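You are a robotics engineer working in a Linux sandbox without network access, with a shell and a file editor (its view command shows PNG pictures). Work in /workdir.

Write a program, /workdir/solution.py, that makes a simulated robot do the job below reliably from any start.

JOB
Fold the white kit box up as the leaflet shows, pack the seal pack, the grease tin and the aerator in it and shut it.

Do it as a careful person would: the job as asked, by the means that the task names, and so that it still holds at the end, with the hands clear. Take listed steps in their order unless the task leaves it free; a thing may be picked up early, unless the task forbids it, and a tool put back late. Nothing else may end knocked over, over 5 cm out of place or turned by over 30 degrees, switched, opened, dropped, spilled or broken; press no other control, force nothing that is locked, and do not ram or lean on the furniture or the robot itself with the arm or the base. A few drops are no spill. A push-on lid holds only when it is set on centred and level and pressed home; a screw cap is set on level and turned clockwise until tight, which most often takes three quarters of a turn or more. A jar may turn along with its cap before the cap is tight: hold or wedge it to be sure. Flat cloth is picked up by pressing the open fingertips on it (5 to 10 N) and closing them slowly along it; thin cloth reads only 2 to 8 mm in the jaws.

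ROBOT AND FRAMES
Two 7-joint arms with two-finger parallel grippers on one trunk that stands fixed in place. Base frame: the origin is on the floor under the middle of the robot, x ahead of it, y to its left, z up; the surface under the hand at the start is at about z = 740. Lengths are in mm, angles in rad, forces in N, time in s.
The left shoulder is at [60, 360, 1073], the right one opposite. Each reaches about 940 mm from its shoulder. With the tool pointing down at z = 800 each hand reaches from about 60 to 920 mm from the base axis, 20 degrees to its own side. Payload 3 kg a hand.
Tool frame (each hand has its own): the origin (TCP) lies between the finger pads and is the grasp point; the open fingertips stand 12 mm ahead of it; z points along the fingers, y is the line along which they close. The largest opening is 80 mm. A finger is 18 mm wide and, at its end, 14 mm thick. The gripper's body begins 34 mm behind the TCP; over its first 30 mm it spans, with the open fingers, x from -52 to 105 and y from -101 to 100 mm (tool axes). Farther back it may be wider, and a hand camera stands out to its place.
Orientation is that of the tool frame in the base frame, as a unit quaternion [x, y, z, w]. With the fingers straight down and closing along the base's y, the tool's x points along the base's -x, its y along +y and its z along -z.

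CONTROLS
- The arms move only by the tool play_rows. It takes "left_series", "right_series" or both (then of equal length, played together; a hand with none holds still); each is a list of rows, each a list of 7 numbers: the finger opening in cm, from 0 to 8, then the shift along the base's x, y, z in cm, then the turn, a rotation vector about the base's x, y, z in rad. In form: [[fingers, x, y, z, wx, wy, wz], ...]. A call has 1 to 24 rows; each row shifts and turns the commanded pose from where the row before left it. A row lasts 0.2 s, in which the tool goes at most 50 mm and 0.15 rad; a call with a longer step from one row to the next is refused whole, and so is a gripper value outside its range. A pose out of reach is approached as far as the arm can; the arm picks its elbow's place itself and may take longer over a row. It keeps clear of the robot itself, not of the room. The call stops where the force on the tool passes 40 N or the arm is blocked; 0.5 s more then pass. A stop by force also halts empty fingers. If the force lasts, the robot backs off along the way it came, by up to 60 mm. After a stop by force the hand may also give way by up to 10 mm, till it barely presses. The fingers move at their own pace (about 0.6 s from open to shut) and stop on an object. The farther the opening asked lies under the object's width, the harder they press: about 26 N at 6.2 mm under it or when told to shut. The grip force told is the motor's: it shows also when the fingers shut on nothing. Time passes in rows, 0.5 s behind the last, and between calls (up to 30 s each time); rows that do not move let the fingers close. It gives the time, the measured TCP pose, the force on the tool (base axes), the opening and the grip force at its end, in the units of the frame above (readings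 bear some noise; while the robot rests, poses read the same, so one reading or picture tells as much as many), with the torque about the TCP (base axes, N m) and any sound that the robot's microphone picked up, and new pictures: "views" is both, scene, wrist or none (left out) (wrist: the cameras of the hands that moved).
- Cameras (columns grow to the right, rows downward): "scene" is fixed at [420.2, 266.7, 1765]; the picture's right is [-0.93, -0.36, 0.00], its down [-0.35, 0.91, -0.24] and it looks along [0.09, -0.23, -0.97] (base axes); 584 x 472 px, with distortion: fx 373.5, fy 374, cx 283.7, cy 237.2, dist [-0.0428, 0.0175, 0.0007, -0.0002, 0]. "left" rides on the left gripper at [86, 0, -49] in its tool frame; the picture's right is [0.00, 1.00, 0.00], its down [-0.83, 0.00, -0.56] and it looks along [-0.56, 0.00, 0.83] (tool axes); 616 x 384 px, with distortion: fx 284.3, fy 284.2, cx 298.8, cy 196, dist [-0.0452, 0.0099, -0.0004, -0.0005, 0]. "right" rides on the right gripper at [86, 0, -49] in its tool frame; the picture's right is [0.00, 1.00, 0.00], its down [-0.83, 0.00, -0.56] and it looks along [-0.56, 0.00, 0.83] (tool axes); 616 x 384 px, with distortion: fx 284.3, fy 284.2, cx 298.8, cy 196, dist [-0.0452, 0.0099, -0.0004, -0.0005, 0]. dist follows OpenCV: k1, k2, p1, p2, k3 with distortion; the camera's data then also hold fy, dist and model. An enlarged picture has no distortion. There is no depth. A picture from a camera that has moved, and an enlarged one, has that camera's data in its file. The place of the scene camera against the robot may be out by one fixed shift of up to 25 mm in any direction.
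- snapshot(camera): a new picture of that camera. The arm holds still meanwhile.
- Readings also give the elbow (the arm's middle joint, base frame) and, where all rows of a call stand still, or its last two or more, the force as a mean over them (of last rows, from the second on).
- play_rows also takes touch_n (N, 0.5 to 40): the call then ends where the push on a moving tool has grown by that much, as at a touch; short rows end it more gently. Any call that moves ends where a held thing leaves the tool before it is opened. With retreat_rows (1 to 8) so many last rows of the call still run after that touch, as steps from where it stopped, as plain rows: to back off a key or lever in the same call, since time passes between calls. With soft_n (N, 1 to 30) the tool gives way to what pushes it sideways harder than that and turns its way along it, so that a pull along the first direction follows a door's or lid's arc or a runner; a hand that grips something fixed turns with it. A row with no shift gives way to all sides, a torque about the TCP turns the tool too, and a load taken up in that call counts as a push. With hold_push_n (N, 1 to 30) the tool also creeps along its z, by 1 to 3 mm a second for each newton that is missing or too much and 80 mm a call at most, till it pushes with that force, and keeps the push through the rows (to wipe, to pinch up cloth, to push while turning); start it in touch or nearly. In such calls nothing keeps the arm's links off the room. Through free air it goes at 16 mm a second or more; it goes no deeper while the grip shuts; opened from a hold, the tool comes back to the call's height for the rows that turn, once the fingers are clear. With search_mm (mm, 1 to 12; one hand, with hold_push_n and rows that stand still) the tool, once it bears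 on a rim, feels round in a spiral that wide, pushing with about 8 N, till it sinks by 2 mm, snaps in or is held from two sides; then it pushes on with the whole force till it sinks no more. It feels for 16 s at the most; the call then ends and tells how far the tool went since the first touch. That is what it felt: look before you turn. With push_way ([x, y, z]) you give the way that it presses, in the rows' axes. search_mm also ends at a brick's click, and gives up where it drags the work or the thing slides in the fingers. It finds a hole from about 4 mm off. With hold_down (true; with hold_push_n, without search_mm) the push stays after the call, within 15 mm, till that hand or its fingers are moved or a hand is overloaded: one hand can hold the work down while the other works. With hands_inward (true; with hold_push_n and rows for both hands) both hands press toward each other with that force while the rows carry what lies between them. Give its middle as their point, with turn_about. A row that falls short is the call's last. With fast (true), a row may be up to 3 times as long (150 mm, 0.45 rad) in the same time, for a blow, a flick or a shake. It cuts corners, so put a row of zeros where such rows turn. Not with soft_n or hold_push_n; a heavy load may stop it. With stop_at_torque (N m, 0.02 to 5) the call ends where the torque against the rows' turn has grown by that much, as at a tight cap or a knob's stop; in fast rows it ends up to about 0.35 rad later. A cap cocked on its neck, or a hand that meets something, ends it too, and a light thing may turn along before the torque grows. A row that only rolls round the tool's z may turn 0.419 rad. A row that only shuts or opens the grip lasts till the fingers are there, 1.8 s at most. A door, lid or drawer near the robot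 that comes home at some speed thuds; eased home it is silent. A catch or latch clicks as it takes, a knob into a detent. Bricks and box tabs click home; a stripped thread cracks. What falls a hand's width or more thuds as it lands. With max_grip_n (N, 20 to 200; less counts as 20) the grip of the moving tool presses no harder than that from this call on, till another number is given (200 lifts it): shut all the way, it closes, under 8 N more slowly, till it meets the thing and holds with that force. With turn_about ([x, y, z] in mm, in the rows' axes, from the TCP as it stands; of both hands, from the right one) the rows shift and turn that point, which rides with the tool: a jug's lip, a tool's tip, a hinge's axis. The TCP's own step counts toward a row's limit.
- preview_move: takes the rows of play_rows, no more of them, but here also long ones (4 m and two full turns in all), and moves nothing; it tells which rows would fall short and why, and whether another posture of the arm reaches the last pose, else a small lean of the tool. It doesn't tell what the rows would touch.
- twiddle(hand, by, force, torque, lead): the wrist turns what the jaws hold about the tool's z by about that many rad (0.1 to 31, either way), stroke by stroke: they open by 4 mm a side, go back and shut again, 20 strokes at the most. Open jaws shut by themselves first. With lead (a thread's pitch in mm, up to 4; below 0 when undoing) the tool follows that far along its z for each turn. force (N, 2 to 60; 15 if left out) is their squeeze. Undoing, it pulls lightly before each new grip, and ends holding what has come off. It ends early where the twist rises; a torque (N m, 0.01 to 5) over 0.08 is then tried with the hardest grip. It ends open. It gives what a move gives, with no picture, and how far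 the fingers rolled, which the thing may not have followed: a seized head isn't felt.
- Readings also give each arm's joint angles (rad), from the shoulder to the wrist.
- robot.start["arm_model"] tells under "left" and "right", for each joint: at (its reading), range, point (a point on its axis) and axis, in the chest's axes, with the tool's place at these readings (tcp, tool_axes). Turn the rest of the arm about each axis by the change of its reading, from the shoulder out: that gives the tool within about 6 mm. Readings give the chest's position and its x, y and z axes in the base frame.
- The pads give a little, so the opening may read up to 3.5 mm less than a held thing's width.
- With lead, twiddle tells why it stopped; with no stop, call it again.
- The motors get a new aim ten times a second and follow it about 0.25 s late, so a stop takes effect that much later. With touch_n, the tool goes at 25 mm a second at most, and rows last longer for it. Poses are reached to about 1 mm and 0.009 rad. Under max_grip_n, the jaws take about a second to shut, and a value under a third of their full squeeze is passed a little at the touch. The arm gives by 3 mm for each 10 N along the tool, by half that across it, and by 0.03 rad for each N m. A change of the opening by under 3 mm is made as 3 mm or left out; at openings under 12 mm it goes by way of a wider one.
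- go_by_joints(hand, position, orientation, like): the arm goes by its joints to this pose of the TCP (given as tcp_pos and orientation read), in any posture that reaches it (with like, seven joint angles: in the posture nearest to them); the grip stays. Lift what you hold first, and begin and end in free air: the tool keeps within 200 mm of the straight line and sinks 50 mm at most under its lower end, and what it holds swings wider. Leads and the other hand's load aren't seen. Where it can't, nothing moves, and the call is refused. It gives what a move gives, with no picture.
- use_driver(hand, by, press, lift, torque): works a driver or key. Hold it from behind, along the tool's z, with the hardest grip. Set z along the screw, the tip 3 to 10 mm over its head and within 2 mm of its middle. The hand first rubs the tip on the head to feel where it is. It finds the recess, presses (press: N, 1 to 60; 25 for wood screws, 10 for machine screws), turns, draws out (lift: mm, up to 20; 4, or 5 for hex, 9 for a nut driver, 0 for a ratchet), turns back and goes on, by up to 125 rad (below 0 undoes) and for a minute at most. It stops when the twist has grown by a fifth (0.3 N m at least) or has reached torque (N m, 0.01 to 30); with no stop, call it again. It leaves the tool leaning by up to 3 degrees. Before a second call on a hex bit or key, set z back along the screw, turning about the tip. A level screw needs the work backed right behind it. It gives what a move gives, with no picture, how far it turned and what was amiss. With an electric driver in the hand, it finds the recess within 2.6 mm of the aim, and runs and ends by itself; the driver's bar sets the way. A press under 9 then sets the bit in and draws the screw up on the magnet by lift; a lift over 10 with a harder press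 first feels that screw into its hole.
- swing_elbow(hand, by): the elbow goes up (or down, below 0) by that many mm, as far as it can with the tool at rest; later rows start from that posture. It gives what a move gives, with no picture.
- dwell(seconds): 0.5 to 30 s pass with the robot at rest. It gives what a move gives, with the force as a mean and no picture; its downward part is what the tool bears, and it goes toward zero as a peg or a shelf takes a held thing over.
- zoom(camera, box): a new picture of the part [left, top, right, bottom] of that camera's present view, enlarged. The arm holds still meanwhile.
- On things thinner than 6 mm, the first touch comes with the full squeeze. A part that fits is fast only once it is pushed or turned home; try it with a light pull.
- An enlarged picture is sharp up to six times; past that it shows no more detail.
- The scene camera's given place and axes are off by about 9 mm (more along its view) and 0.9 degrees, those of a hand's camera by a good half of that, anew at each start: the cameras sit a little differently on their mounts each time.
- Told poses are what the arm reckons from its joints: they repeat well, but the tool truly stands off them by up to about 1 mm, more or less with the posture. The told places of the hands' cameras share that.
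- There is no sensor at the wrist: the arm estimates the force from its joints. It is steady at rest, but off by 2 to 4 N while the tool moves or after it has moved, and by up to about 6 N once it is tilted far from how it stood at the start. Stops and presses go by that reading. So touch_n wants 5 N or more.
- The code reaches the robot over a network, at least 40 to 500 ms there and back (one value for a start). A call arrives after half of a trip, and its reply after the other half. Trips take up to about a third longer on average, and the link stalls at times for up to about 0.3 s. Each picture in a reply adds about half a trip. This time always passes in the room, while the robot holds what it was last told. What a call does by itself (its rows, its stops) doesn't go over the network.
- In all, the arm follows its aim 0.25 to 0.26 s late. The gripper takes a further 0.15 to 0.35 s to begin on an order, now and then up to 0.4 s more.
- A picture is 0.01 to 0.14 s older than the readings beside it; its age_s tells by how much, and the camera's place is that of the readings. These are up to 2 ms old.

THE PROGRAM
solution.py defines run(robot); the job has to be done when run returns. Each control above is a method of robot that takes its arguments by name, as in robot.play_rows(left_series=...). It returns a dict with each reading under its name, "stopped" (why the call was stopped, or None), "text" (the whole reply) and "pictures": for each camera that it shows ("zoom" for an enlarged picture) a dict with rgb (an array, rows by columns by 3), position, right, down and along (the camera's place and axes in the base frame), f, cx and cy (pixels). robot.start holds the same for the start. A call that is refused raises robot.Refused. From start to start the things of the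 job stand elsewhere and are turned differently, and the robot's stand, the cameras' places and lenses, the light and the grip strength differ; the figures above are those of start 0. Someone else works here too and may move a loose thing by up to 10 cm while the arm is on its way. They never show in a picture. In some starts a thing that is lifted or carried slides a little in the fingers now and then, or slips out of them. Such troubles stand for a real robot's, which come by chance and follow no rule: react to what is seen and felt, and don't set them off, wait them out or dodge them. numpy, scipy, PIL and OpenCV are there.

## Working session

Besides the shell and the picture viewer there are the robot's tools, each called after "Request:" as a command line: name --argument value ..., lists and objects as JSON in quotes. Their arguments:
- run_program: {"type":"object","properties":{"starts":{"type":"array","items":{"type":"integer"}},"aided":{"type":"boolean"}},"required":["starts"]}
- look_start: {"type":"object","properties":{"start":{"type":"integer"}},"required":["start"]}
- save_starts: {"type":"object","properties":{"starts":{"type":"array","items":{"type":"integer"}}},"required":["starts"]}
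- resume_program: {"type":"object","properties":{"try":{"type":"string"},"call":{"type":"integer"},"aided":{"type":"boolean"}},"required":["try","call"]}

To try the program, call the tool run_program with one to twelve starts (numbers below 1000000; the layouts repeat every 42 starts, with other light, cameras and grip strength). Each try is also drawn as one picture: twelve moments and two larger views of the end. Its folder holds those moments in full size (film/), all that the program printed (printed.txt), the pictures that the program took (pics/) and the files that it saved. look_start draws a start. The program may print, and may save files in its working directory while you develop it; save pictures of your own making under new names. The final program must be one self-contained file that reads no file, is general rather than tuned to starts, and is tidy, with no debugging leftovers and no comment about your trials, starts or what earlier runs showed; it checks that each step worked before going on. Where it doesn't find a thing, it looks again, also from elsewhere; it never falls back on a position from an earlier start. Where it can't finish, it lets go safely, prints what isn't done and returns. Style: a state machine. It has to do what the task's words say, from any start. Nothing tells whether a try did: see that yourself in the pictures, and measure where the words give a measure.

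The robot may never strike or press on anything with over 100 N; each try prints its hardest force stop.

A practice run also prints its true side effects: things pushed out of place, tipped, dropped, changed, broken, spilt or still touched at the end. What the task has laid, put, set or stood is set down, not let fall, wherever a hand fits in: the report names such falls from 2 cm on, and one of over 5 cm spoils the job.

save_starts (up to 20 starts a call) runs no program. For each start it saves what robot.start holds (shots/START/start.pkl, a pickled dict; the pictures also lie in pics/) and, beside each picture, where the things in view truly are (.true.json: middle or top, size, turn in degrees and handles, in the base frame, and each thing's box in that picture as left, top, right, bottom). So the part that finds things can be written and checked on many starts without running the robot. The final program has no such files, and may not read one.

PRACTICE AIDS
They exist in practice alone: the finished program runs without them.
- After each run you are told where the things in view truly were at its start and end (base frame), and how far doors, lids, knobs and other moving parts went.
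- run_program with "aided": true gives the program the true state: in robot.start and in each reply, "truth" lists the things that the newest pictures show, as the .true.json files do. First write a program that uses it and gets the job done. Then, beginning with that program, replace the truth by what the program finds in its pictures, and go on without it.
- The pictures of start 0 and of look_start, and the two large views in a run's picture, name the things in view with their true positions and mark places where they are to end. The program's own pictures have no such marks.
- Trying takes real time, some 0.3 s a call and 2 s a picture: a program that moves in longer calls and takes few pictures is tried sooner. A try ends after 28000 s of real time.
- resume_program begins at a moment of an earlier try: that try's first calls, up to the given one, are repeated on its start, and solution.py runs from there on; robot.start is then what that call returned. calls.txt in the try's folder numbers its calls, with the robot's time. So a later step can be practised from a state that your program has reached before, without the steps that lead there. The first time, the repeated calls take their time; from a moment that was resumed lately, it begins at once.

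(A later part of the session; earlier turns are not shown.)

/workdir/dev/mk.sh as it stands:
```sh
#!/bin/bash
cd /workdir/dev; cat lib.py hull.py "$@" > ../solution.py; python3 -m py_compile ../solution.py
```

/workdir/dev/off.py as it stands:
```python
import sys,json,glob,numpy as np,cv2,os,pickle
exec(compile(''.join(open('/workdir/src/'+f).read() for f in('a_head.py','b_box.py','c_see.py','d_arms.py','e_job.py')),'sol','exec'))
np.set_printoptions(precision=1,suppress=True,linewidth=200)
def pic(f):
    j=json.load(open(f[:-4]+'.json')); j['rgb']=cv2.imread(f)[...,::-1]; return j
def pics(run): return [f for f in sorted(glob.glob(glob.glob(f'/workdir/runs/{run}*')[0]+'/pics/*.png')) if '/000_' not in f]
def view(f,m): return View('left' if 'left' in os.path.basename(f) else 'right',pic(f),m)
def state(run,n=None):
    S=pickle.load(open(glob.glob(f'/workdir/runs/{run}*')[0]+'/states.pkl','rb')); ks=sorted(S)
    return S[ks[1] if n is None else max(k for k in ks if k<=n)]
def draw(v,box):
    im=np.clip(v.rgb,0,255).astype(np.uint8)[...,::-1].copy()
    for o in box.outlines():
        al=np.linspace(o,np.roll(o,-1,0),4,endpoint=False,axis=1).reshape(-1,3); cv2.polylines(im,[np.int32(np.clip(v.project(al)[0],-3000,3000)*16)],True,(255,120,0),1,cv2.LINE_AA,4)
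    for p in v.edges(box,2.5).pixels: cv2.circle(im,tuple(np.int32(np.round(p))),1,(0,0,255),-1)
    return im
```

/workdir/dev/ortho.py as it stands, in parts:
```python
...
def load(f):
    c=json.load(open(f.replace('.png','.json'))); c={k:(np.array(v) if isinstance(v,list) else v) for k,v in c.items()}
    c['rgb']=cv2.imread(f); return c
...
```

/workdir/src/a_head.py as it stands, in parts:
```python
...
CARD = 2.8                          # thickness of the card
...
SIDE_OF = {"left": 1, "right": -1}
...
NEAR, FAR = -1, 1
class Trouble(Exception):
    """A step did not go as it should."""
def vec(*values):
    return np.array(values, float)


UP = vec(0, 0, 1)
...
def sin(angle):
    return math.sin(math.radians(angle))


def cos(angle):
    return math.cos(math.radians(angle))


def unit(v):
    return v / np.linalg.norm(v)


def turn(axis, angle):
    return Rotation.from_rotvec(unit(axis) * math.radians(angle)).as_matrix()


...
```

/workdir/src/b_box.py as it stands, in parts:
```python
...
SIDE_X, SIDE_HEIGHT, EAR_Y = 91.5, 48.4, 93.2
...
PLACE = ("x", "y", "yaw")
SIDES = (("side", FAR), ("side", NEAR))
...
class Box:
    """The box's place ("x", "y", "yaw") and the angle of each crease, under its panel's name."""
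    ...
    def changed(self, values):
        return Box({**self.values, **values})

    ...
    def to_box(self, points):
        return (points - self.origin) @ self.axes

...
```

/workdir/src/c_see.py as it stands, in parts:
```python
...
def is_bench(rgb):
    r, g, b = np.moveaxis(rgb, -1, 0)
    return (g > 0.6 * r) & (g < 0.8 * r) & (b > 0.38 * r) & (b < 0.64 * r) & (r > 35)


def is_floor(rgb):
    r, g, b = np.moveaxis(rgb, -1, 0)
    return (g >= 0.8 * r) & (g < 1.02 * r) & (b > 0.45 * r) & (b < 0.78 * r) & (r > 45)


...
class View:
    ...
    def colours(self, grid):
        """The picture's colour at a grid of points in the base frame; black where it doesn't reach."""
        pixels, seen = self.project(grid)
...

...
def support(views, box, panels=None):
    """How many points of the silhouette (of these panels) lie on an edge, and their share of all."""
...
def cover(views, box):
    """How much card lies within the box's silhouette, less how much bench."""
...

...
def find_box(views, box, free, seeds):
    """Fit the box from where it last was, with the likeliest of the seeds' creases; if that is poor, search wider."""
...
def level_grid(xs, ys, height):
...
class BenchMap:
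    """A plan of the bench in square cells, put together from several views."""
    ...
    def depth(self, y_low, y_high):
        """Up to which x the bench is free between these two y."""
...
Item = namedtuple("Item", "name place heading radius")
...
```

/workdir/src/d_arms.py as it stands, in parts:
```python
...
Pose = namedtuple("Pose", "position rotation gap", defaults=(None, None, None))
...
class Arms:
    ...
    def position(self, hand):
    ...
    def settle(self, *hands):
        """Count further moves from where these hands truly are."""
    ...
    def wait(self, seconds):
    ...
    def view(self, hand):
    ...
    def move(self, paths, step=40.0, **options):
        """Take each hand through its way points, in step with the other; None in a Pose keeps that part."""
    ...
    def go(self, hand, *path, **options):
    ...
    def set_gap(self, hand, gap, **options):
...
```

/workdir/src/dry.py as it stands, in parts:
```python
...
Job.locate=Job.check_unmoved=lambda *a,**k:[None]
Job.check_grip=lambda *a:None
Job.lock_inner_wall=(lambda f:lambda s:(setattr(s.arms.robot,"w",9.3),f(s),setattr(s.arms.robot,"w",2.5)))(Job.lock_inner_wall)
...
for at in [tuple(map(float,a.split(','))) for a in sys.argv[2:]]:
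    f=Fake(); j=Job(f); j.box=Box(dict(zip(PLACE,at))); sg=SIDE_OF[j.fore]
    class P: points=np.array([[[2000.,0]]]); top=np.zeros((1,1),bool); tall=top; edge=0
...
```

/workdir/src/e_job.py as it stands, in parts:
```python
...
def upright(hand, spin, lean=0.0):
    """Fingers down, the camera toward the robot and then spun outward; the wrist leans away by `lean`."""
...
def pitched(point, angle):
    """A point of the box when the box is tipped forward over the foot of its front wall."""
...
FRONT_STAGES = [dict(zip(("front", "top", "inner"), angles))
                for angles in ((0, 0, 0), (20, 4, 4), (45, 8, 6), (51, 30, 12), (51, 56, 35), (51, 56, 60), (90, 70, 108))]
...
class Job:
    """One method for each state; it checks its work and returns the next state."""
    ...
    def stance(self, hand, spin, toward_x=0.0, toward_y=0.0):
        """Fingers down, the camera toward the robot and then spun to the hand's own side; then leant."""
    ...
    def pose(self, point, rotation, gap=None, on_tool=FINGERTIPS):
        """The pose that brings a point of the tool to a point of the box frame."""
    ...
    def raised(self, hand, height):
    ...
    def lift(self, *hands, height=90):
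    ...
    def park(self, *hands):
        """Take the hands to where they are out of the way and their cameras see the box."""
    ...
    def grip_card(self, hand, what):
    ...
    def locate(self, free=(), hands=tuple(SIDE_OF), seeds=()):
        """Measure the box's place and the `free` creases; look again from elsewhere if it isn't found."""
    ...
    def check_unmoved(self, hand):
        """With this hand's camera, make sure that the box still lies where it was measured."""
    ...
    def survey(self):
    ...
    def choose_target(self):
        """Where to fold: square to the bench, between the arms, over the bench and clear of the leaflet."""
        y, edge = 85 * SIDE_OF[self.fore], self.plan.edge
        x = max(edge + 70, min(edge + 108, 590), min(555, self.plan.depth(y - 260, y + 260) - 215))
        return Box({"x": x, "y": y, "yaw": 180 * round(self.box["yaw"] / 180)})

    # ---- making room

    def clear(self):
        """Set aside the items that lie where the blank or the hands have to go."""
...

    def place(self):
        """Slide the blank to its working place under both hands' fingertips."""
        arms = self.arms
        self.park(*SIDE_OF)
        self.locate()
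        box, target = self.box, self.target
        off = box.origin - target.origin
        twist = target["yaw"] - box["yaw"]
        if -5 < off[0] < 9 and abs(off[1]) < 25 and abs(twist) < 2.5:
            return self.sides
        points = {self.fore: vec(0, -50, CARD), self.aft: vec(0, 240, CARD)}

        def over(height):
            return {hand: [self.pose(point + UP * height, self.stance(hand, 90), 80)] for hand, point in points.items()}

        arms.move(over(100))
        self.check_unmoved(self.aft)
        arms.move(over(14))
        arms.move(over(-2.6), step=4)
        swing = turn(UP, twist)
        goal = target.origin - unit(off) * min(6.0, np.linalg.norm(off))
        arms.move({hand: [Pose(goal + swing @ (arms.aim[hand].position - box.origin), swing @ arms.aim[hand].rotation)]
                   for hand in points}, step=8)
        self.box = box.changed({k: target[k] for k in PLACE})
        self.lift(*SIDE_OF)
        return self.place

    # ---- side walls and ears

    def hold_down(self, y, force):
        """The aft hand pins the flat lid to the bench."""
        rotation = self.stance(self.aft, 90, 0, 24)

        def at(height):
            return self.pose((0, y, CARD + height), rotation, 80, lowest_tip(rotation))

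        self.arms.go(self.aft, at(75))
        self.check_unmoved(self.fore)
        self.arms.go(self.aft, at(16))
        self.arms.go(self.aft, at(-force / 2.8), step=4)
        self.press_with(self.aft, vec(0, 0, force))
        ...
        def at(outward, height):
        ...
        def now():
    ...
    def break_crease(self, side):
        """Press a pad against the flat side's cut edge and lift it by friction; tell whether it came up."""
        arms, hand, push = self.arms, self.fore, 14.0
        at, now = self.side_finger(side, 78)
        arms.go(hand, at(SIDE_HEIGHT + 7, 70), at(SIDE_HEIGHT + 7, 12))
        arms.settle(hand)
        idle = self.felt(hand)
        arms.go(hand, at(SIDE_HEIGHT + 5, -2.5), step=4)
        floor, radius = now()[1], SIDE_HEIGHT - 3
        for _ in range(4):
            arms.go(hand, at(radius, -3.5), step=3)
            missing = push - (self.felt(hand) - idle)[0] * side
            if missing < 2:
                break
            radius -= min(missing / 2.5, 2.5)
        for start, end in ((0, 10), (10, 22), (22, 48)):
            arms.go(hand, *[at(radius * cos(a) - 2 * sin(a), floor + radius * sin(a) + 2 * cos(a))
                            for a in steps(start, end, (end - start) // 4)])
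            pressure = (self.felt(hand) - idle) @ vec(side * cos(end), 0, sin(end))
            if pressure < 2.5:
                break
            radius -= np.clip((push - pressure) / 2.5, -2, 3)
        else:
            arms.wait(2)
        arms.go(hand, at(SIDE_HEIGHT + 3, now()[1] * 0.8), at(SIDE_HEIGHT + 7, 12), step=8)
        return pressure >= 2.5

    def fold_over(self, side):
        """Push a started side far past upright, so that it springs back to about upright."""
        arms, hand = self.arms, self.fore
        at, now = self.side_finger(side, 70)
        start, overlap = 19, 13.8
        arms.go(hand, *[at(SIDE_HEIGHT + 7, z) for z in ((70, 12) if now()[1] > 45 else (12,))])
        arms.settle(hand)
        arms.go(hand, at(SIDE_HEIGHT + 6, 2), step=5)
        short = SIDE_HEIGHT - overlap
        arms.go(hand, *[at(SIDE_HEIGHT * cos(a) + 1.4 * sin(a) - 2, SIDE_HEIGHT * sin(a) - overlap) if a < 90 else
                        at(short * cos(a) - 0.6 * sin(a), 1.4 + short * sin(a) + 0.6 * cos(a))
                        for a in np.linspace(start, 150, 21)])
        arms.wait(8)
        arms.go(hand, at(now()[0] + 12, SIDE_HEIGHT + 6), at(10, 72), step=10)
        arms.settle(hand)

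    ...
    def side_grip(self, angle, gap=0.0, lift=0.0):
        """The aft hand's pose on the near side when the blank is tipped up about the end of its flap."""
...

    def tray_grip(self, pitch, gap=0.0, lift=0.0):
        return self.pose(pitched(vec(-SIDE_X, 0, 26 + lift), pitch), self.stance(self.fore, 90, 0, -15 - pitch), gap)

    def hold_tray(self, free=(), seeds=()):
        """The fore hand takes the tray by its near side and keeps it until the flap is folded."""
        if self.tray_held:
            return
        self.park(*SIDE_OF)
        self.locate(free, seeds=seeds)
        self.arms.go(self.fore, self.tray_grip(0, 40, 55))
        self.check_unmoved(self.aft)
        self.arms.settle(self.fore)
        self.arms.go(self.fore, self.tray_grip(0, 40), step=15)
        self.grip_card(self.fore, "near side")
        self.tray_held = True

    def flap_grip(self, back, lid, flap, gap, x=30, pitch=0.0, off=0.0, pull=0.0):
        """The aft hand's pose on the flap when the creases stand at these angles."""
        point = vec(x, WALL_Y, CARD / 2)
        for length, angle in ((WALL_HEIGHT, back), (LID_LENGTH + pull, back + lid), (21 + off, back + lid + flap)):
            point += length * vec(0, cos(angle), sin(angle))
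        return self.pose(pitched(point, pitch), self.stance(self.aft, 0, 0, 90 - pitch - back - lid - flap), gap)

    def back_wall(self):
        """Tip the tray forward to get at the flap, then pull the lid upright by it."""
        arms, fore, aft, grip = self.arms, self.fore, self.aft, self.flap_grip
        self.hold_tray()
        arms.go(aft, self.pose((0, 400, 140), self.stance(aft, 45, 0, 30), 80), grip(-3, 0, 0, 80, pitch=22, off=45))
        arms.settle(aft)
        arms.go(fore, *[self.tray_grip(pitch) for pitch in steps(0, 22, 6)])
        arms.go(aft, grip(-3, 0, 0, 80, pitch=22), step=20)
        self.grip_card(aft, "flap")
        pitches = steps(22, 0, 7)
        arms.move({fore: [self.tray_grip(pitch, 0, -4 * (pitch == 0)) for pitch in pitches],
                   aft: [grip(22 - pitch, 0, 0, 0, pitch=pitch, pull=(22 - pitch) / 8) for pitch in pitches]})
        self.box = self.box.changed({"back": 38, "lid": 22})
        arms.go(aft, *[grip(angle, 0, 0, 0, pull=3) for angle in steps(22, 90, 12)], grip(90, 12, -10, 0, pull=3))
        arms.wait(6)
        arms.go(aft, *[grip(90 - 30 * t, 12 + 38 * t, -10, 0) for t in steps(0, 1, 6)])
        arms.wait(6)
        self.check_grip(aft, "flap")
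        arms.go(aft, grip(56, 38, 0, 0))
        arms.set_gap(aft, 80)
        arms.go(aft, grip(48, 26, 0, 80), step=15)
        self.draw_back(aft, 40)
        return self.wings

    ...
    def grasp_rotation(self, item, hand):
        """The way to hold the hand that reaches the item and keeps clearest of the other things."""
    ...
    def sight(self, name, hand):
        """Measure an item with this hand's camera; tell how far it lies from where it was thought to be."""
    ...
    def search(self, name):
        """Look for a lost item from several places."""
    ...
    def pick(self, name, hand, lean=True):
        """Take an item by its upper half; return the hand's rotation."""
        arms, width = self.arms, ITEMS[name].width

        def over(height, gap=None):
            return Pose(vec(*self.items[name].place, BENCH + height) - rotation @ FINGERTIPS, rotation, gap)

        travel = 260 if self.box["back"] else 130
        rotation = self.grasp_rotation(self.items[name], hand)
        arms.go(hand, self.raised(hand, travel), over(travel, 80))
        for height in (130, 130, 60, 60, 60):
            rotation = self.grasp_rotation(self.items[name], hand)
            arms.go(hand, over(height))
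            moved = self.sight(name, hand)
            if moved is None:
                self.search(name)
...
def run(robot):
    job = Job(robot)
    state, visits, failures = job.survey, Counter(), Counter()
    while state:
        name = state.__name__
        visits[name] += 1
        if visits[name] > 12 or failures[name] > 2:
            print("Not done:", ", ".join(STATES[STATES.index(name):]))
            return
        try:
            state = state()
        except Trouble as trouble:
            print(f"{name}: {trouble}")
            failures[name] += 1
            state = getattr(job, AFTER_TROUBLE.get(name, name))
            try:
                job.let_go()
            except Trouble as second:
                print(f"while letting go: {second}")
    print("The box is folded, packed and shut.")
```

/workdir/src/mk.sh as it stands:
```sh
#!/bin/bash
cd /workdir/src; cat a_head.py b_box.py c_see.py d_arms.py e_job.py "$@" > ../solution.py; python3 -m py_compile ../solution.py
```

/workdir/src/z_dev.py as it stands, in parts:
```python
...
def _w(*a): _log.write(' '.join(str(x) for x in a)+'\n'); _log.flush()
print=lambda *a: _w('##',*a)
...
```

```bash
cd /workdir; python3 lg.py 82 >/dev/null; cut -c1-200 runs/082_start31/log.txt
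```

```text
257  F[-1 3 0]g9.3 A[1 -0 0]g13.9  box@574,93,743/-170/2 pack@754,461,750/172/0 tin@629,437,750/29/0 aerator@702,-349,749/179/0 rfe=90 rbe=80 iw=110 fw=90 wt=70 rs=91 lfe=90 lbe=79 ls=88  
258  F[-2 3 3]g9.3 A[0 0 0]g13.9   
259  F[-2 3 3]g9.3 A[0 0 0]g13.9   
260  F[-1 2 5]g9.9 A[0 0 0]g13.9   
261  F[-1 3 4]g9.9 A[-0 0 0]g13.9   
262  F[-1 4 4]g10.7 A[0 0 1]g13.9   
263  F[-1 4 4]g10.7 A[1 -0 1]g13.9   
264  F[-2 3 1]g29.9 A[1 -0 1]g13.9  box@572,101,742/-171/1 iw=95 fw=88 wt=63 rs=88  
265  F[-7 0 17]g30.4 A[1 -0 -0]g13.9  box@575,102,748/-169/13 iw=84 wt=73  
266  F[-8 1 17]g30.4 A[1 -0 0]g13.9   
[-55.5 -93.7   0.1]
267  F[0 2 -2]g30.2 A[1 -1 0]g13.9  box@574,104,745/-169/2 iw=90 wt=65 STOP stopped in row 2 (left hand): the held thing left the tool; the commanded pose is now the measured one 
268  F[0 2 -1]g30.2 A[1 -1 0]g13.9   
## The box is folded, packed and shut.
```

```bash
cd /workdir/src; cat > /tmp/x1.py <<'E'
def exp(s):
    arms,hand=s.arms,s.fore
    s.box=Box(dict(x=574.0,y=90.5,yaw=189.3))
    arms.aim[s.aft]=s.side_grip(0,0,-3)
    def tr():
        b=_T['white kit box']; B=Box(dict(x=b['centre'][0],y=b['centre'][1],yaw=b['yaw'])); _w(b)
        for n,t in _T.items():
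            if 'now' in t: _w(n[14:],B.to_box(vec(*t['centre'])),t['now'])
    arms.wait(0.5); arms.view(s.fore); arms.view(s.aft); tr()
    arms.go(hand, s.pose((-55, -93.5, 14), s.stance(hand, 0)), step=10)
    arms.go(hand, s.pose((-55, -93.5, 80), s.stance(hand, 0),80),s.pose((60, -60, 110), s.stance(hand, 90,0,0),80))
    arms.view(hand); tr()
    arms.go(hand, s.pose((60, -93, 70), s.stance(hand, 0,0,0),80)); arms.view(hand)
    arms.go(hand, s.pose((150, -93, 70), s.stance(hand, 0,0,0),80)); arms.view(hand)
Job.exp=exp
E
python3 res.py 078_start31 265 exp /tmp/x1.py
```

```text
/workdir/runs/078_start31 state of call 222
```

Request:
resume_program --try "078_start31" --call 265 --aided true

```text
start 31: the program ran to its end; ended at 424 s after 11 calls; force stops 0; side effects: kit box right side is still touched; picture: runs/083_start31/film.png
truly, at the start (base frame, mm): white kit box middle [724.0, 116.0, 741.0], turned 175.0 degrees; seal pack middle [753.0, 425.0, 750.0], turned 172.0 degrees; white kit box inside top [723.0, 114.0, 743.0], turned 175.0 degrees; grease tin middle [630.0, 357.0, 750.0], turned 29.0 degrees; aerator middle [703.0, -307.0, 749.0], turned 177.0 degrees; white kit box right front ear middle [619.0, 248.0, 741.0], turned to -0.0 degrees (shut 90.0, open 0.0); white kit box right lid wing middle [597.0, -113.0, 741.0], turned to 0.0 degrees (shut 90.0, open 0.0); white kit box lid middle [702.0, -120.0, 741.0], turned to 0.0 degrees (shut 90.0, open 0.0); white kit box lid flap middle [693.0, -230.0, 741.0], turned to 0.0 degrees (shut 90.0, open 0.0); white kit box right back ear middle [598.0, 6.0, 741.0], turned to 0.0 degrees (shut 90.0, open 0.0); white kit box right side middle [608.0, 126.0,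 741.0], turned to 0.0 degrees (shut 90.0, open 0.0); white kit box inner wall middle [739.0, 290.0, 741.0], turned to 0.0 degrees (shut 90.0, open 0.0); white kit box wall top middle [737.0, 263.0, 741.0], turned to -0.0 degrees (shut 90.0, open 0.0); white kit box front wall middle [734.0, 236.0, 741.0], turned to -0.0 degrees (shut 90.0, open 0.0); white kit box back wall middle [713.0, -5.0, 741.0], turned to -0.0 degrees (shut 90.0, open 0.0); white kit box left lid wing middle [808.0, -132.0, 741.0], turned to 0.0 degrees (shut 90.0, open 0.0)
truly, at the end (base frame, mm): white kit box middle [576.0, 90.0, 742.0], turned -171.0 degrees; seal pack middle [754.0, 461.0, 750.0], turned 172.0 degrees; grease tin middle [629.0, 437.0, 750.0], turned 29.0 degrees; aerator middle [702.0, -349.0, 749.0], turned 179.0 degrees; white kit box right back ear middle [527.0, -17.0, 764.0], turned to 79.9 degrees (shut 90.0, open 0.0); white kit box right side middle [485.0, 76.0, 764.0], turned to 91.4 degrees (shut 90.0, open 0.0); white kit box left front ear middle [624.0, 196.0, 771.0], turned to 82.5 degrees (shut 90.0, open 0.0); white kit box back wall middle [594.0, -29.0, 743.0], turned to 0.0 degrees (shut 90.0, open 0.0); white kit box left side middle [668.0, 105.0, 769.0], turned to 83.9 degrees (shut 90.0, open 0.0); white kit box inner wall middle [558.0, 193.0, 795.0], turned to 63.5 degrees (shut 90.0, open 0.0); white kit box wall top middle [555.0, 214.0, 783.0], turned to 42.5 degrees (shut 90.0, open 0.0); white kit box front wall middle [558.0, 200.0, 761.0], turned to 51.5 degrees (shut 90.0, open 0.0); white kit box left back ear middle [657.0, 3.0, 771.0], turned to 79.4 degrees (shut 90.0, open 0.0); white kit box right lid wing middle [509.0, -163.0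, 741.0], turned to 0.6 degrees (shut 90.0, open 0.0); white kit box lid middle [613.0, -144.0, 743.0], turned to -0.0 degrees (shut 90.0, open 0.0); white kit box left lid wing middle [718.0, -130.0, 747.0], turned to 1.3 degrees (shut 90.0, open 0.0)
truly, parts that move: white kit box right front ear turns from 90 (shut) to 0 (open) degrees: -0 at the start, -0 to 89.9 on the way, 88.5 at the end; white kit box right lid wing turns from 90 (shut) to 0 (open) degrees: 0 at the start, 0 to 0.6 on the way, 0.6 at the end; white kit box lid turns from 90 (shut) to 0 (open) degrees: 0 at the start, 0 to 0 on the way, -0 at the end; white kit box lid flap turns from 90 (shut) to 0 (open) degrees: 0 at the start, 0 to 0 on the way, 0 at the end; white kit box right back ear turns from 90 (shut) to 0 (open) degrees: 0 at the start, 0 to 79.9 on the way, 79.9 at the end; white kit box right side turns from 90 (shut) to 0 (open) degrees: 0 at the start, 0 to 91.9 on the way, 91.4 at the end; white kit box inner wall turns from 90 (shut) to 0 (open) degrees: 0 at the start, 0 to 109.7 on the way, 63.5 at the end; white kit box wall top turns from 90 (shut) to 0 (open) degrees: -0 at the start, -0 to 75.9 on the way, 42.5 at the end
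```

```bash
cd /workdir; cut -c1-200 runs/083_start31/log.txt; ls runs/083_start31/pics/*.png | tail -6; cat mont.py
```

```text
266  F[-6 -1 25]g30.4 A[1 -1 -2]g2.9  box@575,90,743/-171/3 pack@754,461,750/172/0 tin@629,437,750/29/0 aerator@702,-349,749/179/0 rfe=90 rbe=80 fw=89 iw=92 rs=92 wt=76 lfe=90 lbe=79 ls=88  
{'name': 'white kit box', 'centre': [575.0, 90.0, 743.0], 'size': [183.0, 193.0, 3.0], 'yaw': -171.0, 'tilt': 3, 'foot_top_z': [736.0, 750.0]}
right front ear [-63.2 -93.   22. ] 89.6
right back ear [-64.1  98.2  24. ] 79.9
front wall [ -1.8 -97.5  26. ] 88.7
inner wall [ -1.5 -86.3  29. ] 91.9
right side [-91.2   0.7  23. ] 91.8
wall top [ -2.2 -94.5  51. ] 75.9
back wall [  1.1 120.7   4. ] -0.0
left front ear [ 61.4 -93.5  30. ] 89.5
left back ear [65.6 97.5 32. ] 79.4
left side [91.2 -0.7 31. ] 88.3
right lid wing [-103.8  239.7    0. ] 0.6
lid [  1.1 236.1   5. ] 0.0
269  F[0 1 6]g80.0 A[0 -0 0]g2.9  fw=87 iw=74 wt=64 ls=87  
270  F[-1 2 -1]g80.0 A[1 -2 1]g2.9  fw=52 iw=64 wt=42 lfe=83 ls=84  
271  F[-0 1 -2]g80.0 A[1 -1 1]g2.9   
{'name': 'white kit box', 'centre': [575.0, 90.0, 742.0], 'size': [183.0, 193.0, 3.0], 'yaw': -171.0, 'tilt': 2, 'foot_top_z': [738.0, 747.0]}
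right front ear [-62.1 -93.9  23. ] 88.5
right back ear [-64.1  98.2  24. ] 79.9
front wall [  -0.6 -111.5   21. ] 51.6
inner wall [  -0.8 -103.4   55. ] 63.5
right side [-91.1  -0.3  24. ] 91.5
wall top [  -0.4 -125.6   43. ] 42.5
back wall [ -0.  121.5   3. ] -0.0
left front ear [ 65. -97.  31.] 82.6
left back ear [67.4 98.8 31. ] 79.4
left side [94.   0.7 29. ] 83.9
right lid wing [-105.8  239.4    1. ] 0.6
lid [ -0.1 236.9   3. ] 0.0
273  F[-2 2 1]g80.0 A[0 -1 2]g2.9   
275  F[-1 2 1]g80.0 A[-0 -0 1]g2.9   
## The box is folded, packed and shut.
runs/083_start31/pics/311_left.png
runs/083_start31/pics/312_right.png
runs/083_start31/pics/316_left.png
runs/083_start31/pics/319_left.png
runs/083_start31/pics/321_left.png
import sys,glob,os,re
from PIL import Image,ImageDraw
# usage: mont.py pattern cols scale [run: number, or -k from the end] [slice]
pat=sys.argv[1]; cols=int(sys.argv[2]); sc=float(sys.argv[3]); k=int(sys.argv[4]) if len(sys.argv)>4 else -1
ds=sorted(glob.glob('/workdir/runs/*'),key=lambda x:int(os.path.basename(x).split('_')[0]))
d=ds[k] if k<0 else glob.glob(f'/workdir/runs/{k:03d}_*')[0]
fs=sorted(f for f in glob.glob(d+'/**/*.png',recursive=True) if re.search(pat,f[len(d):]))
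if len(sys.argv)>5: fs=eval('fs['+sys.argv[5]+']')
ims=[Image.open(f).convert('RGB') for f in fs]
w=int(max(i.width for i in ims)*sc); h=int(max(i.height for i in ims)*sc)
W=Image.new('RGB',(w*cols,h*((len(ims)+cols-1)//cols)))
for i,(f,im) in enumerate(zip(fs,ims)):
    im=im.resize((int(im.width*sc),int(im.height*sc)),Image.LANCZOS); ImageDraw.Draw(im).text((3,3),os.path.basename(f)[:-4],fill='yellow')
    W.paste(im,(w*(i%cols),h*(i//cols)))
W.save('/workdir/m0.png'); print(d,len(fs),W.size)
```

```bash
cd /workdir; cat > /tmp/e1.py <<'E'
exec(open('/workdir/dev/off.py').read())
ims=[]
for s in (12,17,22,25,27,31):
    run=f'078_start{s}'; st=state(run); n=sorted(pickle.load(open(f'/workdir/runs/{run}/states.pkl','rb')))[1]
    k=open(f'/workdir/runs/{run}/calls.txt').read().split('\n')[:n]; k=sum('snapshot' in l for l in k)
    vs=[view(f,st['mounts']) for f in pics(run)[:k]]
    P=BenchMap(vs); box=Box(st['box']); P.survey(box,[Item(*v) for v in st['items'].values()])
    plain=cv2.morphologyEx(np.uint8(P.bench),cv2.MORPH_OPEN,np.ones((5,5),np.uint8))>0
    first=P.XS[np.argmax(plain&(P.points[...,0]>P.edge-40),axis=0)]
    print(s,k,P.edge,first[100:300:12])
    im=np.dstack([P.bench*120+P.top*80,P.card*255,P.floor*255]).astype(np.uint8)[::-1,::-1]
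    ims.append(im)
cv2.imwrite('/workdir/m0.png',np.vstack([np.hstack(ims[:3]),np.hstack(ims[3:])]))
E
python3 /tmp/e1.py
```

```text
12 8 400.0 [396. 396. 396. 396. 396. 396. 396. 396. 396. 396. 396. 396. 392. 396. 396. 440. 444.]
17 8 404.0 [396. 396. 396. 396. 396. 396. 396. 396. 396. 396. 396. 396. 396. 396. 396. 396. 396.]
22 8 548.0 [536. 512. 512. 512. 512. 512. 512. 512. 512. 512. 512. 512. 520. 512. 512. 516. 540.]
25 8 352.0 [344. 344. 344. 344. 348. 348. 348. 348. 348. 348. 348. 348. 348. 348. 348. 348. 348.]
27 8 500.0 [492. 488. 492. 488. 488. 488. 492. 488. 492. 492. 788. 780. 772. 492. 492. 496. 492.]
31 8 548.0 [536. 536. 516. 516. 516. 516. 512. 512. 512. 512. 512. 532. 536. 516. 516. 512. 512.]
```

View /workdir/m0.png

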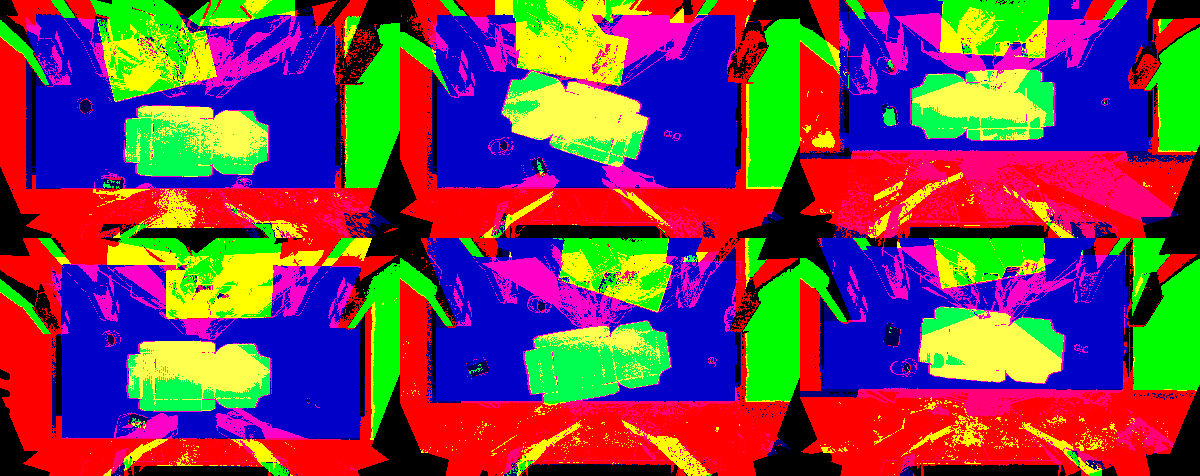

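```bash
cd /workdir; for s in 12 17; do sed -n '/>> sides/,/>> ears/p' runs/078_start$s/log.txt | grep -E "LOCATE|STOP|sides:970|sides:967" | tr -s ' ' | cut -c1-130; echo; done; cat > /tmp/e2.py <<'E'
exec(open('/workdir/dev/off.py').read())
for s in (12,17,22,25,27,31):
    run=f'078_start{s}'; st=state(run)
    out=[]
    for f in pics(run)[:8]:
        v=view(f,st['mounts']); g=level_grid(np.arange(300,620,1.),np.arange(-500,500,4.),0); c=v.colours(g)
        b,fl=is_bench(c).sum(1),is_floor(c).sum(1); d=np.cumsum(fl-b); out.append((int(300+d.argmax()),int(v.position[0]),int(b[min(319,d.argmax()+8)])))
    print(s,st['plan'][0],out)
E
python3 /tmp/e2.py
```

```text
= LOCATE x=544.1 y=85.2 yaw=179.6 side+=-0.1 side-=-0.3 sup 427 0.99 err [-0.1 1.2] 0.4
78 break_crease<sides:967 F[-2 -0 6]g79.4 A[-7 -0 30]g80.0 
79 break_crease<sides:970 F[3 0 6]g80.0 A[-7 -0 30]g80.0 
80 break_crease<sides:970 F[9 2 3]g80.0 A[-7 -0 30]g80.0 
81 break_crease<sides:970 F[12 2 3]g80.0 A[-7 -0 30]g80.0 
= LOCATE x=541.4 y=85.3 yaw=180.3 side+=8.8 side-=-0.3 sup 425 0.99 err [0.6 1.4] -0.3
101 break_crease<sides:967 F[2 1 5]g80.0 A[-4 -0 27]g80.0 
102 break_crease<sides:970 F[4 1 4]g80.0 A[-4 -0 27]g80.0 
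103 break_crease<sides:970 F[10 3 3]g80.0 A[-4 0 28]g80.0 
104 break_crease<sides:970 F[11 3 3]g80.0 A[-5 0 28]g80.0 
= LOCATE x=540.9 y=85.2 yaw=180.5 side+=82.8 side-=-0.0 sup 394 0.99 err [0.1 2.2] -0.5
130 break_crease<sides:967 F[-1 -1 6]g79.6 A[4 -2 28]g80.0 
131 break_crease<sides:970 F[1 0 -0]g79.6 A[0 -0 2]g80.0 STOP stopped in row 3 (left hand): the force on the tool passed its limit
= LOCATE x=540.2 y=84.4 yaw=180.5 side+=82.8 side-=0.0 sup 394 0.99 err [0.8 1.4] -0.5
152 break_crease<sides:967 F[-2 -4 7]g80.0 A[4 -1 28]g80.0 
153 break_crease<sides:970 F[1 -0 1]g79.6 A[1 2 1]g80.0 STOP stopped in row 3 (left hand): the force on the tool passed its limit 
= LOCATE x=539.5 y=84.4 yaw=180.5 side+=82.9 side-=-0.3 sup 396 0.99 err [0.5 1.4] -0.5
175 break_crease<sides:967 F[-1 -0 6]g79.6 A[5 -2 26]g79.8 
176 break_crease<sides:970 F[-7 -1 9]g80.0 A[5 -2 27]g79.8 
177 break_crease<sides:970 F[-12 -3 12]g80.0 A[6 -2 26]g79.8 
= LOCATE x=540.7 y=83.2 yaw=179.5 side+=82.8 side-=82.7 sup 388 0.98 err [0.3 1.2] -0.5

= LOCATE x=558.0 y=-85.4 yaw=358.5 side+=-0.0 side-=-0.3 sup 445 0.99 err [-0. 1.4] 0.5
89 break_crease<sides:967 F[-2 -2 7]g79.2 A[-6 0 29]g79.6 
90 break_crease<sides:970 F[6 -0 4]g79.9 A[-7 1 29]g79.6 
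91 break_crease<sides:970 F[12 1 3]g79.9 A[-7 0 30]g79.6 
= LOCATE x=555.8 y=-85.4 yaw=357.8 side+=7.6 side-=-0.2 sup 447 0.99 err [0.2 1.4] 0.2
111 break_crease<sides:967 F[-3 -2 7]g79.2 A[-6 0 28]g79.6 
112 break_crease<sides:970 F[4 -0 4]g79.9 A[-6 1 28]g79.6 
113 break_crease<sides:970 F[10 1 1]g79.9 A[-6 1 28]g79.6 
114 break_crease<sides:970 F[11 1 1]g79.9 A[-6 1 29]g79.6 
= LOCATE x=554.6 y=-85.4 yaw=357.6 side+=82.7 side-=0.0 sup 430 0.99 err [0.4 1.4] 0.4
140 break_crease<sides:967 F[-3 -3 8]g79.9 A[6 -3 26]g79.6 
141 break_crease<sides:970 F[-3 -2 -1]g79.6 A[-0 1 1]g79.6 STOP stopped in row 3 (right hand): the force on the tool passed its li
= LOCATE x=554.3 y=-84.9 yaw=357.7 side+=82.6 side-=-0.0 sup 426 0.99 err [0.7 1. ] 0.3
162 break_crease<sides:967 F[-2 -3 9]g79.6 A[5 -0 26]g79.6 
163 break_crease<sides:970 F[-2 -1 1]g79.6 A[1 -1 1]g79.6 STOP stopped in row 3 (right hand): the force on the tool passed its lim
= LOCATE x=553.7 y=-84.8 yaw=357.7 side+=82.6 side-=0.2 sup 425 0.99 err [0.3 1.8] 0.3
185 break_crease<sides:967 F[-2 -6 8]g79.6 A[1 1 29]g79.6 
186 break_crease<sides:970 F[-9 -4 10]g79.9 A[2 0 28]g79.6 
187 break_crease<sides:970 F[-13 -4 10]g79.9 A[2 -0 28]g79.6 
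188 break_crease<sides:970 F[-16 -4 12]g79.9 A[3 0 28]g79.6 
= LOCATE x=556.4 y=-83.6 yaw=358.8 side+=82.5 side-=82.8 sup 407 0.97 err [0.5 1.6] 0.2

12 400.0 [(393, 395, 149), (395, 396, 178), (300, 456, 0), (300, 456, 0), (395, 573, 173), (396, 574, 145), (395, 710, 215), (397, 711, 203)]
17 404.0 [(394, 395, 175), (394, 395, 175), (300, 514, 0), (300, 514, 0), (396, 632, 136), (397, 631, 123), (397, 769, 204), (396, 769, 212)]
22 548.0 [(514, 396, 124), (506, 395, 139), (543, 515, 121), (540, 515, 140), (546, 632, 176), (546, 632, 181), (385, 769, 125), (546, 769, 243)]
25 352.0 [(345, 396, 170), (344, 395, 177), (300, 471, 0), (300, 470, 0), (347, 588, 132), (346, 587, 122), (348, 726, 188), (346, 725, 198)]
27 500.0 [(488, 395, 153), (488, 396, 159), (495, 516, 26), (495, 515, 51), (495, 632, 139), (496, 631, 130), (495, 770, 207), (496, 770, 193)]
31 548.0 [(513, 396, 106), (509, 394, 113), (542, 516, 127), (540, 515, 137), (545, 632, 174), (545, 631, 185), (542, 770, 226), (545, 769, 236)]
```

```bash
cd /workdir/src; cp e_job.py /tmp/e_job_078.py; python3 - <<'E'
s=open('e_job.py').read()
def rep(a,b,n=1):
    global s
    assert s.count(a)==n,(a,s.count(a)); s=s.replace(a,b)
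# fold_over retreat
rep('''        arms.go(hand, *[at(SIDE_HEIGHT * cos(a) + 1.4 * sin(a) - 2, SIDE_HEIGHT * sin(a) - overlap) if a < 90 else
                        at(short * cos(a) - 0.6 * sin(a), 1.4 + short * sin(a) + 0.6 * cos(a))
                        for a in np.linspace(start, 150, 21)])
        arms.wait(8)
        arms.go(hand, at(now()[0] + 12, SIDE_HEIGHT + 6), at(10, 72), step=10)
''','''        arc = [at(SIDE_HEIGHT * cos(a) + 1.4 * sin(a) - 2, SIDE_HEIGHT * sin(a) - overlap) if a < 90 else
               at(short * cos(a) - 0.6 * sin(a), 1.4 + short * sin(a) + 0.6 * cos(a))
               for a in np.linspace(start, 150, 21)]
        arms.go(hand, *arc)
        arms.wait(8)
        arms.go(hand, *arc[:10:-1], at(14, 36), at(14, 72), step=10)
''')
rep('''        """Push a started side far past upright, so that it springs back to about upright."""''','''        """Push a started side far past upright, then let it spring back gently to about upright."""''')
# target
rep('''        """Where to fold: square to the bench, between the arms, over the bench and clear of the leaflet."""
        y, edge = 85 * SIDE_OF[self.fore], self.plan.edge
        x = max(edge + 70, min(edge + 108, 590), min(555, self.plan.depth(y - 260, y + 260) - 215))
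''','''        """Where to fold: square to the bench, between the arms, over the bench and clear of the leaflet.
        The finger that lifts the near side must be either on the bench or off it, not on its edge."""
        y, edge = 85 * SIDE_OF[self.fore], self.plan.edge
        limit = self.plan.depth(y - 260, y + 260) - 215
        x = max(edge + 72, min(edge + 108, 590), min(555, limit))
        if 118 < x - edge < 168:
            x = edge + (168 if edge + 168 <= min(limit, 580) else 118)
''')
# place
a=s.index('    def place(self):'); b=s.index('    # ---- side walls and ears')
s=s[:a]+'''    def place(self):
        self.take_stock(tolerance=1)
        return self.sides

    def take_stock(self, free=(), seeds=(), tolerance=2.5):
        """Measure the box from the parking places, and bring it to its working place if it isn't there."""
        for _ in range(6):
            self.park(*SIDE_OF)
            views = self.locate(free, seeds=seeds)
            ahead, aside, _ = (self.box.origin - self.target.origin) / tolerance
            if -4 < ahead < 9 and abs(aside) < 25 and abs(self.target["yaw"] - self.box["yaw"]) < 2.5 * tolerance:
                return views
            standing = [side for side in (NEAR, FAR) if self.box["side", side] > 68]
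            if standing:
                self.take_side(standing[0])
                self.bring_home([self.fore], 0)
                self.arms.set_gap(self.fore, 30)
            else:
                self.press_blank()
                self.bring_home(list(SIDE_OF), 6)
            self.lift(*SIDE_OF)
        raise Trouble("the box did not get to its working place")

    def press_blank(self):
        """Both hands press their fingertips on the blank, so that it slides with them."""
        def over(height):
            return {hand: [self.pose((0, y, CARD + height), self.stance(hand, 90), 80)]
                    for hand, y in ((self.fore, -50), (self.aft, 240))}

        self.arms.move(over(100))
        self.check_unmoved(self.aft)
        self.arms.move(over(14))
        self.arms.move(over(-2.6), step=4)

    def side_hold(self, side, pitch=0.0, gap=0.0, lift=0.0):
        return self.pose(pitched(vec(SIDE_X * side, 0, 26 + lift), pitch),
                         self.stance(self.fore, 90, 0, -15 - pitch), gap)

    def take_side(self, side):
        """The fore hand grips the middle of a standing side."""
        self.arms.go(self.fore, self.side_hold(side, gap=40, lift=55))
        self.check_unmoved(self.aft)
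        self.arms.settle(self.fore)
        self.arms.go(self.fore, self.side_hold(side, gap=40), step=15)
        self.grip_card(self.fore, "side")

    def bring_home(self, hands, slip):
        """Slide the box to its working place with these hands, which go further by the slip expected."""
        aim, box, target = self.arms.aim, self.box, self.target
        off = box.origin - target.origin
        swing, goal = turn(UP, target["yaw"] - box["yaw"]), target.origin - unit(off) * min(slip, np.linalg.norm(off))
        self.arms.move({hand: [Pose(goal + swing @ (aim[hand].position - box.origin), swing @ aim[hand].rotation)]
                        for hand in hands}, step=8)
        self.box = box.changed({k: target[k] for k in PLACE})

'''+s[b:]
rep('''        self.park(*SIDE_OF)
        self.locate(SIDES, seeds=[dict(zip(SIDES, angles)) for angles in itertools.product((0, 25, 55, 82), repeat=2)])
''','''        self.take_stock(SIDES, [dict(zip(SIDES, angles)) for angles in itertools.product((0, 25, 55, 82), repeat=2)])
''')
rep('''        self.park(*SIDE_OF)
        self.locate(SIDES)
        self.hold_down(285, 24)''','''        self.take_stock(SIDES)
        self.hold_down(285, 24)''')
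rep('''        self.park(*SIDE_OF)
        self.locate(SIDES, seeds=FRONT_STAGES)
''','''        views = self.take_stock(SIDES)
        self.box = max((self.box.changed(stage) for stage in FRONT_STAGES), key=lambda box: cover(views, box))
''')
a=s.index('    def tray_grip(self'); b=s.index('    def flap_grip(')
s=s[:a]+'''    def hold_tray(self, free=(), seeds=()):
        """The fore hand takes the tray by its near side and keeps it until the flap is folded."""
        if not self.tray_held:
            self.take_stock(free, seeds)
            self.take_side(NEAR)
            self.tray_held = True

'''+s[b:]
rep('self.tray_grip(pitch) for','self.side_hold(NEAR, pitch) for')
rep('[self.tray_grip(pitch, 0, -4 * (pitch == 0)) for','[self.side_hold(NEAR, pitch, lift=-4 * (pitch == 0)) for')
# pick
a=s.index('        travel = 260 if self.box["back"] else 130'); b=s.index('        arms.settle(hand)\n        rotation = self.grasp_rotation(self.items[name], hand)\n        if not lean')
s=s[:a]+'''        travel, moved = 260 if self.box["back"] else 130, math.inf
        for _ in range(8):
            rotation, close = self.grasp_rotation(self.items[name], hand), moved < 25
            arms.go(hand, *([over(60)] if close else [self.raised(hand, travel), over(travel, 80), over(130)]))
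            moved = self.sight(name, hand)
            if moved is None:
                self.search(name)
                raise Trouble(f"the {name} was not where it had been")
            if close and moved < 4:
                break
        else:
            raise Trouble(f"the {name} does not lie still")
'''+s[b:]
rep('''        if visits[name] > 12 or failures[name] > 2:''','''        if visits[name] > 20 or failures[name] > 3:''')
rep('''            state = state()
        except''','''            state = state()
            failures[name] = 0
        except''')
open('e_job.py','w').write(s)
E
cat > /tmp/e3.py <<'E'
exec(open('/workdir/dev/off.py').read())
import re
for run in ('078_start12','078_start17','078_start22','078_start25','078_start27','078_start31'):
    L=open(f'/workdir/runs/{run}/log.txt').read().split('\n'); C=open(f'/workdir/runs/{run}/calls.txt').read().split('\n'); P=pics(run)
    for i,l in enumerate(L):
        if l.startswith('>> front_wall'):
            n=int(l.split()[3]); k=sum('snapshot' in c for c in C[:n]); st=state(run,n)
            vs=[view(f,st['mounts']) for f in P[k:k+2]]
            b0=Box(st['box']); b=find_box(vs,b0,PLACE+SIDES,())
            c=[cover(vs,b.changed(x)) for x in FRONT_STAGES]
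            tr={}
            for x in L[:i+3]: tr.update(re.findall(r' (fw|wt|iw)=(-?\d+)',x))
            print(run,n,tr,'%.1f %.1f'%(b['x'],b['y']),'%.2f'%support(vs,b)[1],np.int32(np.array(c)-max(c)),[support(vs,b.changed(x))[0] for x in FRONT_STAGES])
E
python3 /tmp/e3.py
```

```text
078_start12 237 {} 542.0 83.1 0.85 [     0  -5640 -15284 -16997 -16551 -16502 -16847] [np.int64(347), np.int64(285), np.int64(281), np.int64(263), np.int64(273), np.int64(272), np.int64(286)]
078_start17 251 {} 556.7 -82.7 0.89 [     0  -6308 -16053 -17833 -17373 -16840 -16691] [np.int64(377), np.int64(298), np.int64(292), np.int64(272), np.int64(282), np.int64(284), np.int64(361)]
078_start17 280 {} 557.3 -84.8 0.73 [     0  -6204 -16154 -17999 -17528 -16950 -16874] [np.int64(379), np.int64(301), np.int64(295), np.int64(270), np.int64(281), np.int64(285), np.int64(360)]
078_start17 311 {} 557.8 -86.5 0.73 [     0  -6521 -16500 -18275 -17825 -17094 -16904] [np.int64(380), np.int64(301), np.int64(296), np.int64(273), np.int64(282), np.int64(285), np.int64(363)]
078_start22 170 {} 620.6 -84.2 0.76 [     0  -5189 -14116 -15305 -15124 -15086 -15077] [np.int64(331), np.int64(252), np.int64(247), np.int64(232), np.int64(237), np.int64(237), np.int64(293)]
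078_start25 168 {} 558.3 84.7 0.89 [     0  -5818 -15339 -17077 -16654 -16500 -16578] [np.int64(385), np.int64(307), np.int64(302), np.int64(277), np.int64(286), np.int64(288), np.int64(350)]
078_start27 136 {} 592.5 83.5 0.73 [     0  -5570 -14997 -16210 -16050 -16004 -16090] [np.int64(324), np.int64(271), np.int64(267), np.int64(254), np.int64(263), np.int64(261), np.int64(322)]
078_start31 222 {} 574.0 90.5 0.78 [     0  -5438 -15464 -16772 -16561 -16339 -16619] [np.int64(335), np.int64(261), np.int64(257), np.int64(242), np.int64(249), np.int64(249), np.int64(312)]
078_start31 318 {'fw': '52', 'wt': '43', 'iw': '68'} 573.0 91.2 0.56 [-8811 -6578  -911  -153     0  -101  -961] [np.int64(239), np.int64(238), np.int64(238), np.int64(251), np.int64(266), np.int64(277), np.int64(243)]
078_start31 407 {'fw': '52', 'wt': '42', 'iw': '69'} 573.1 87.4 0.68 [-8750 -6563  -932  -166     0   -27 -1117] [np.int64(253), np.int64(252), np.int64(252), np.int64(271), np.int64(276), np.int64(306), np.int64(261)]
```

```bash
cd /workdir/src; python3 - <<'E'
s=open('e_job.py').read()
a='''        self.box = max((self.box.changed(stage) for stage in FRONT_STAGES), key=lambda box: cover(views, box))
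'''
assert a in s
s=s.replace(a,'''        self.box = max((self.box.changed(stage) for stage in FRONT_STAGES),
                       key=lambda box: cover(views, box) + 30 * support(views, box)[0])
''')
open('e_job.py','w').write(s)
d=open('dry.py').read()
d=d.replace("sg=SIDE_OF[j.fore]","sg=SIDE_OF[j.fore]; j.target=j.box").replace("Job.check_grip=","cover=lambda v,b:-b['front']; support=lambda *a:(0,0); Job.look_over=(lambda f:f)(Job.look_over)\nJob.check_grip=")
open('dry.py','w').write(d)
E
./mk.sh z_dev.py; python3 dry.py 8 510,85,180 510,-85,0 580,85,180 2>&1 | tail -8 | cut -c1-400
```

```text
(510.0, 85.0, 180.0) calls 205 twist_wing r7 0.00
(510.0, -85.0, 0.0) calls 206 twist_wing l7 0.00
(580.0, 85.0, 180.0) calls 205 twist_wing r7 0.00
```

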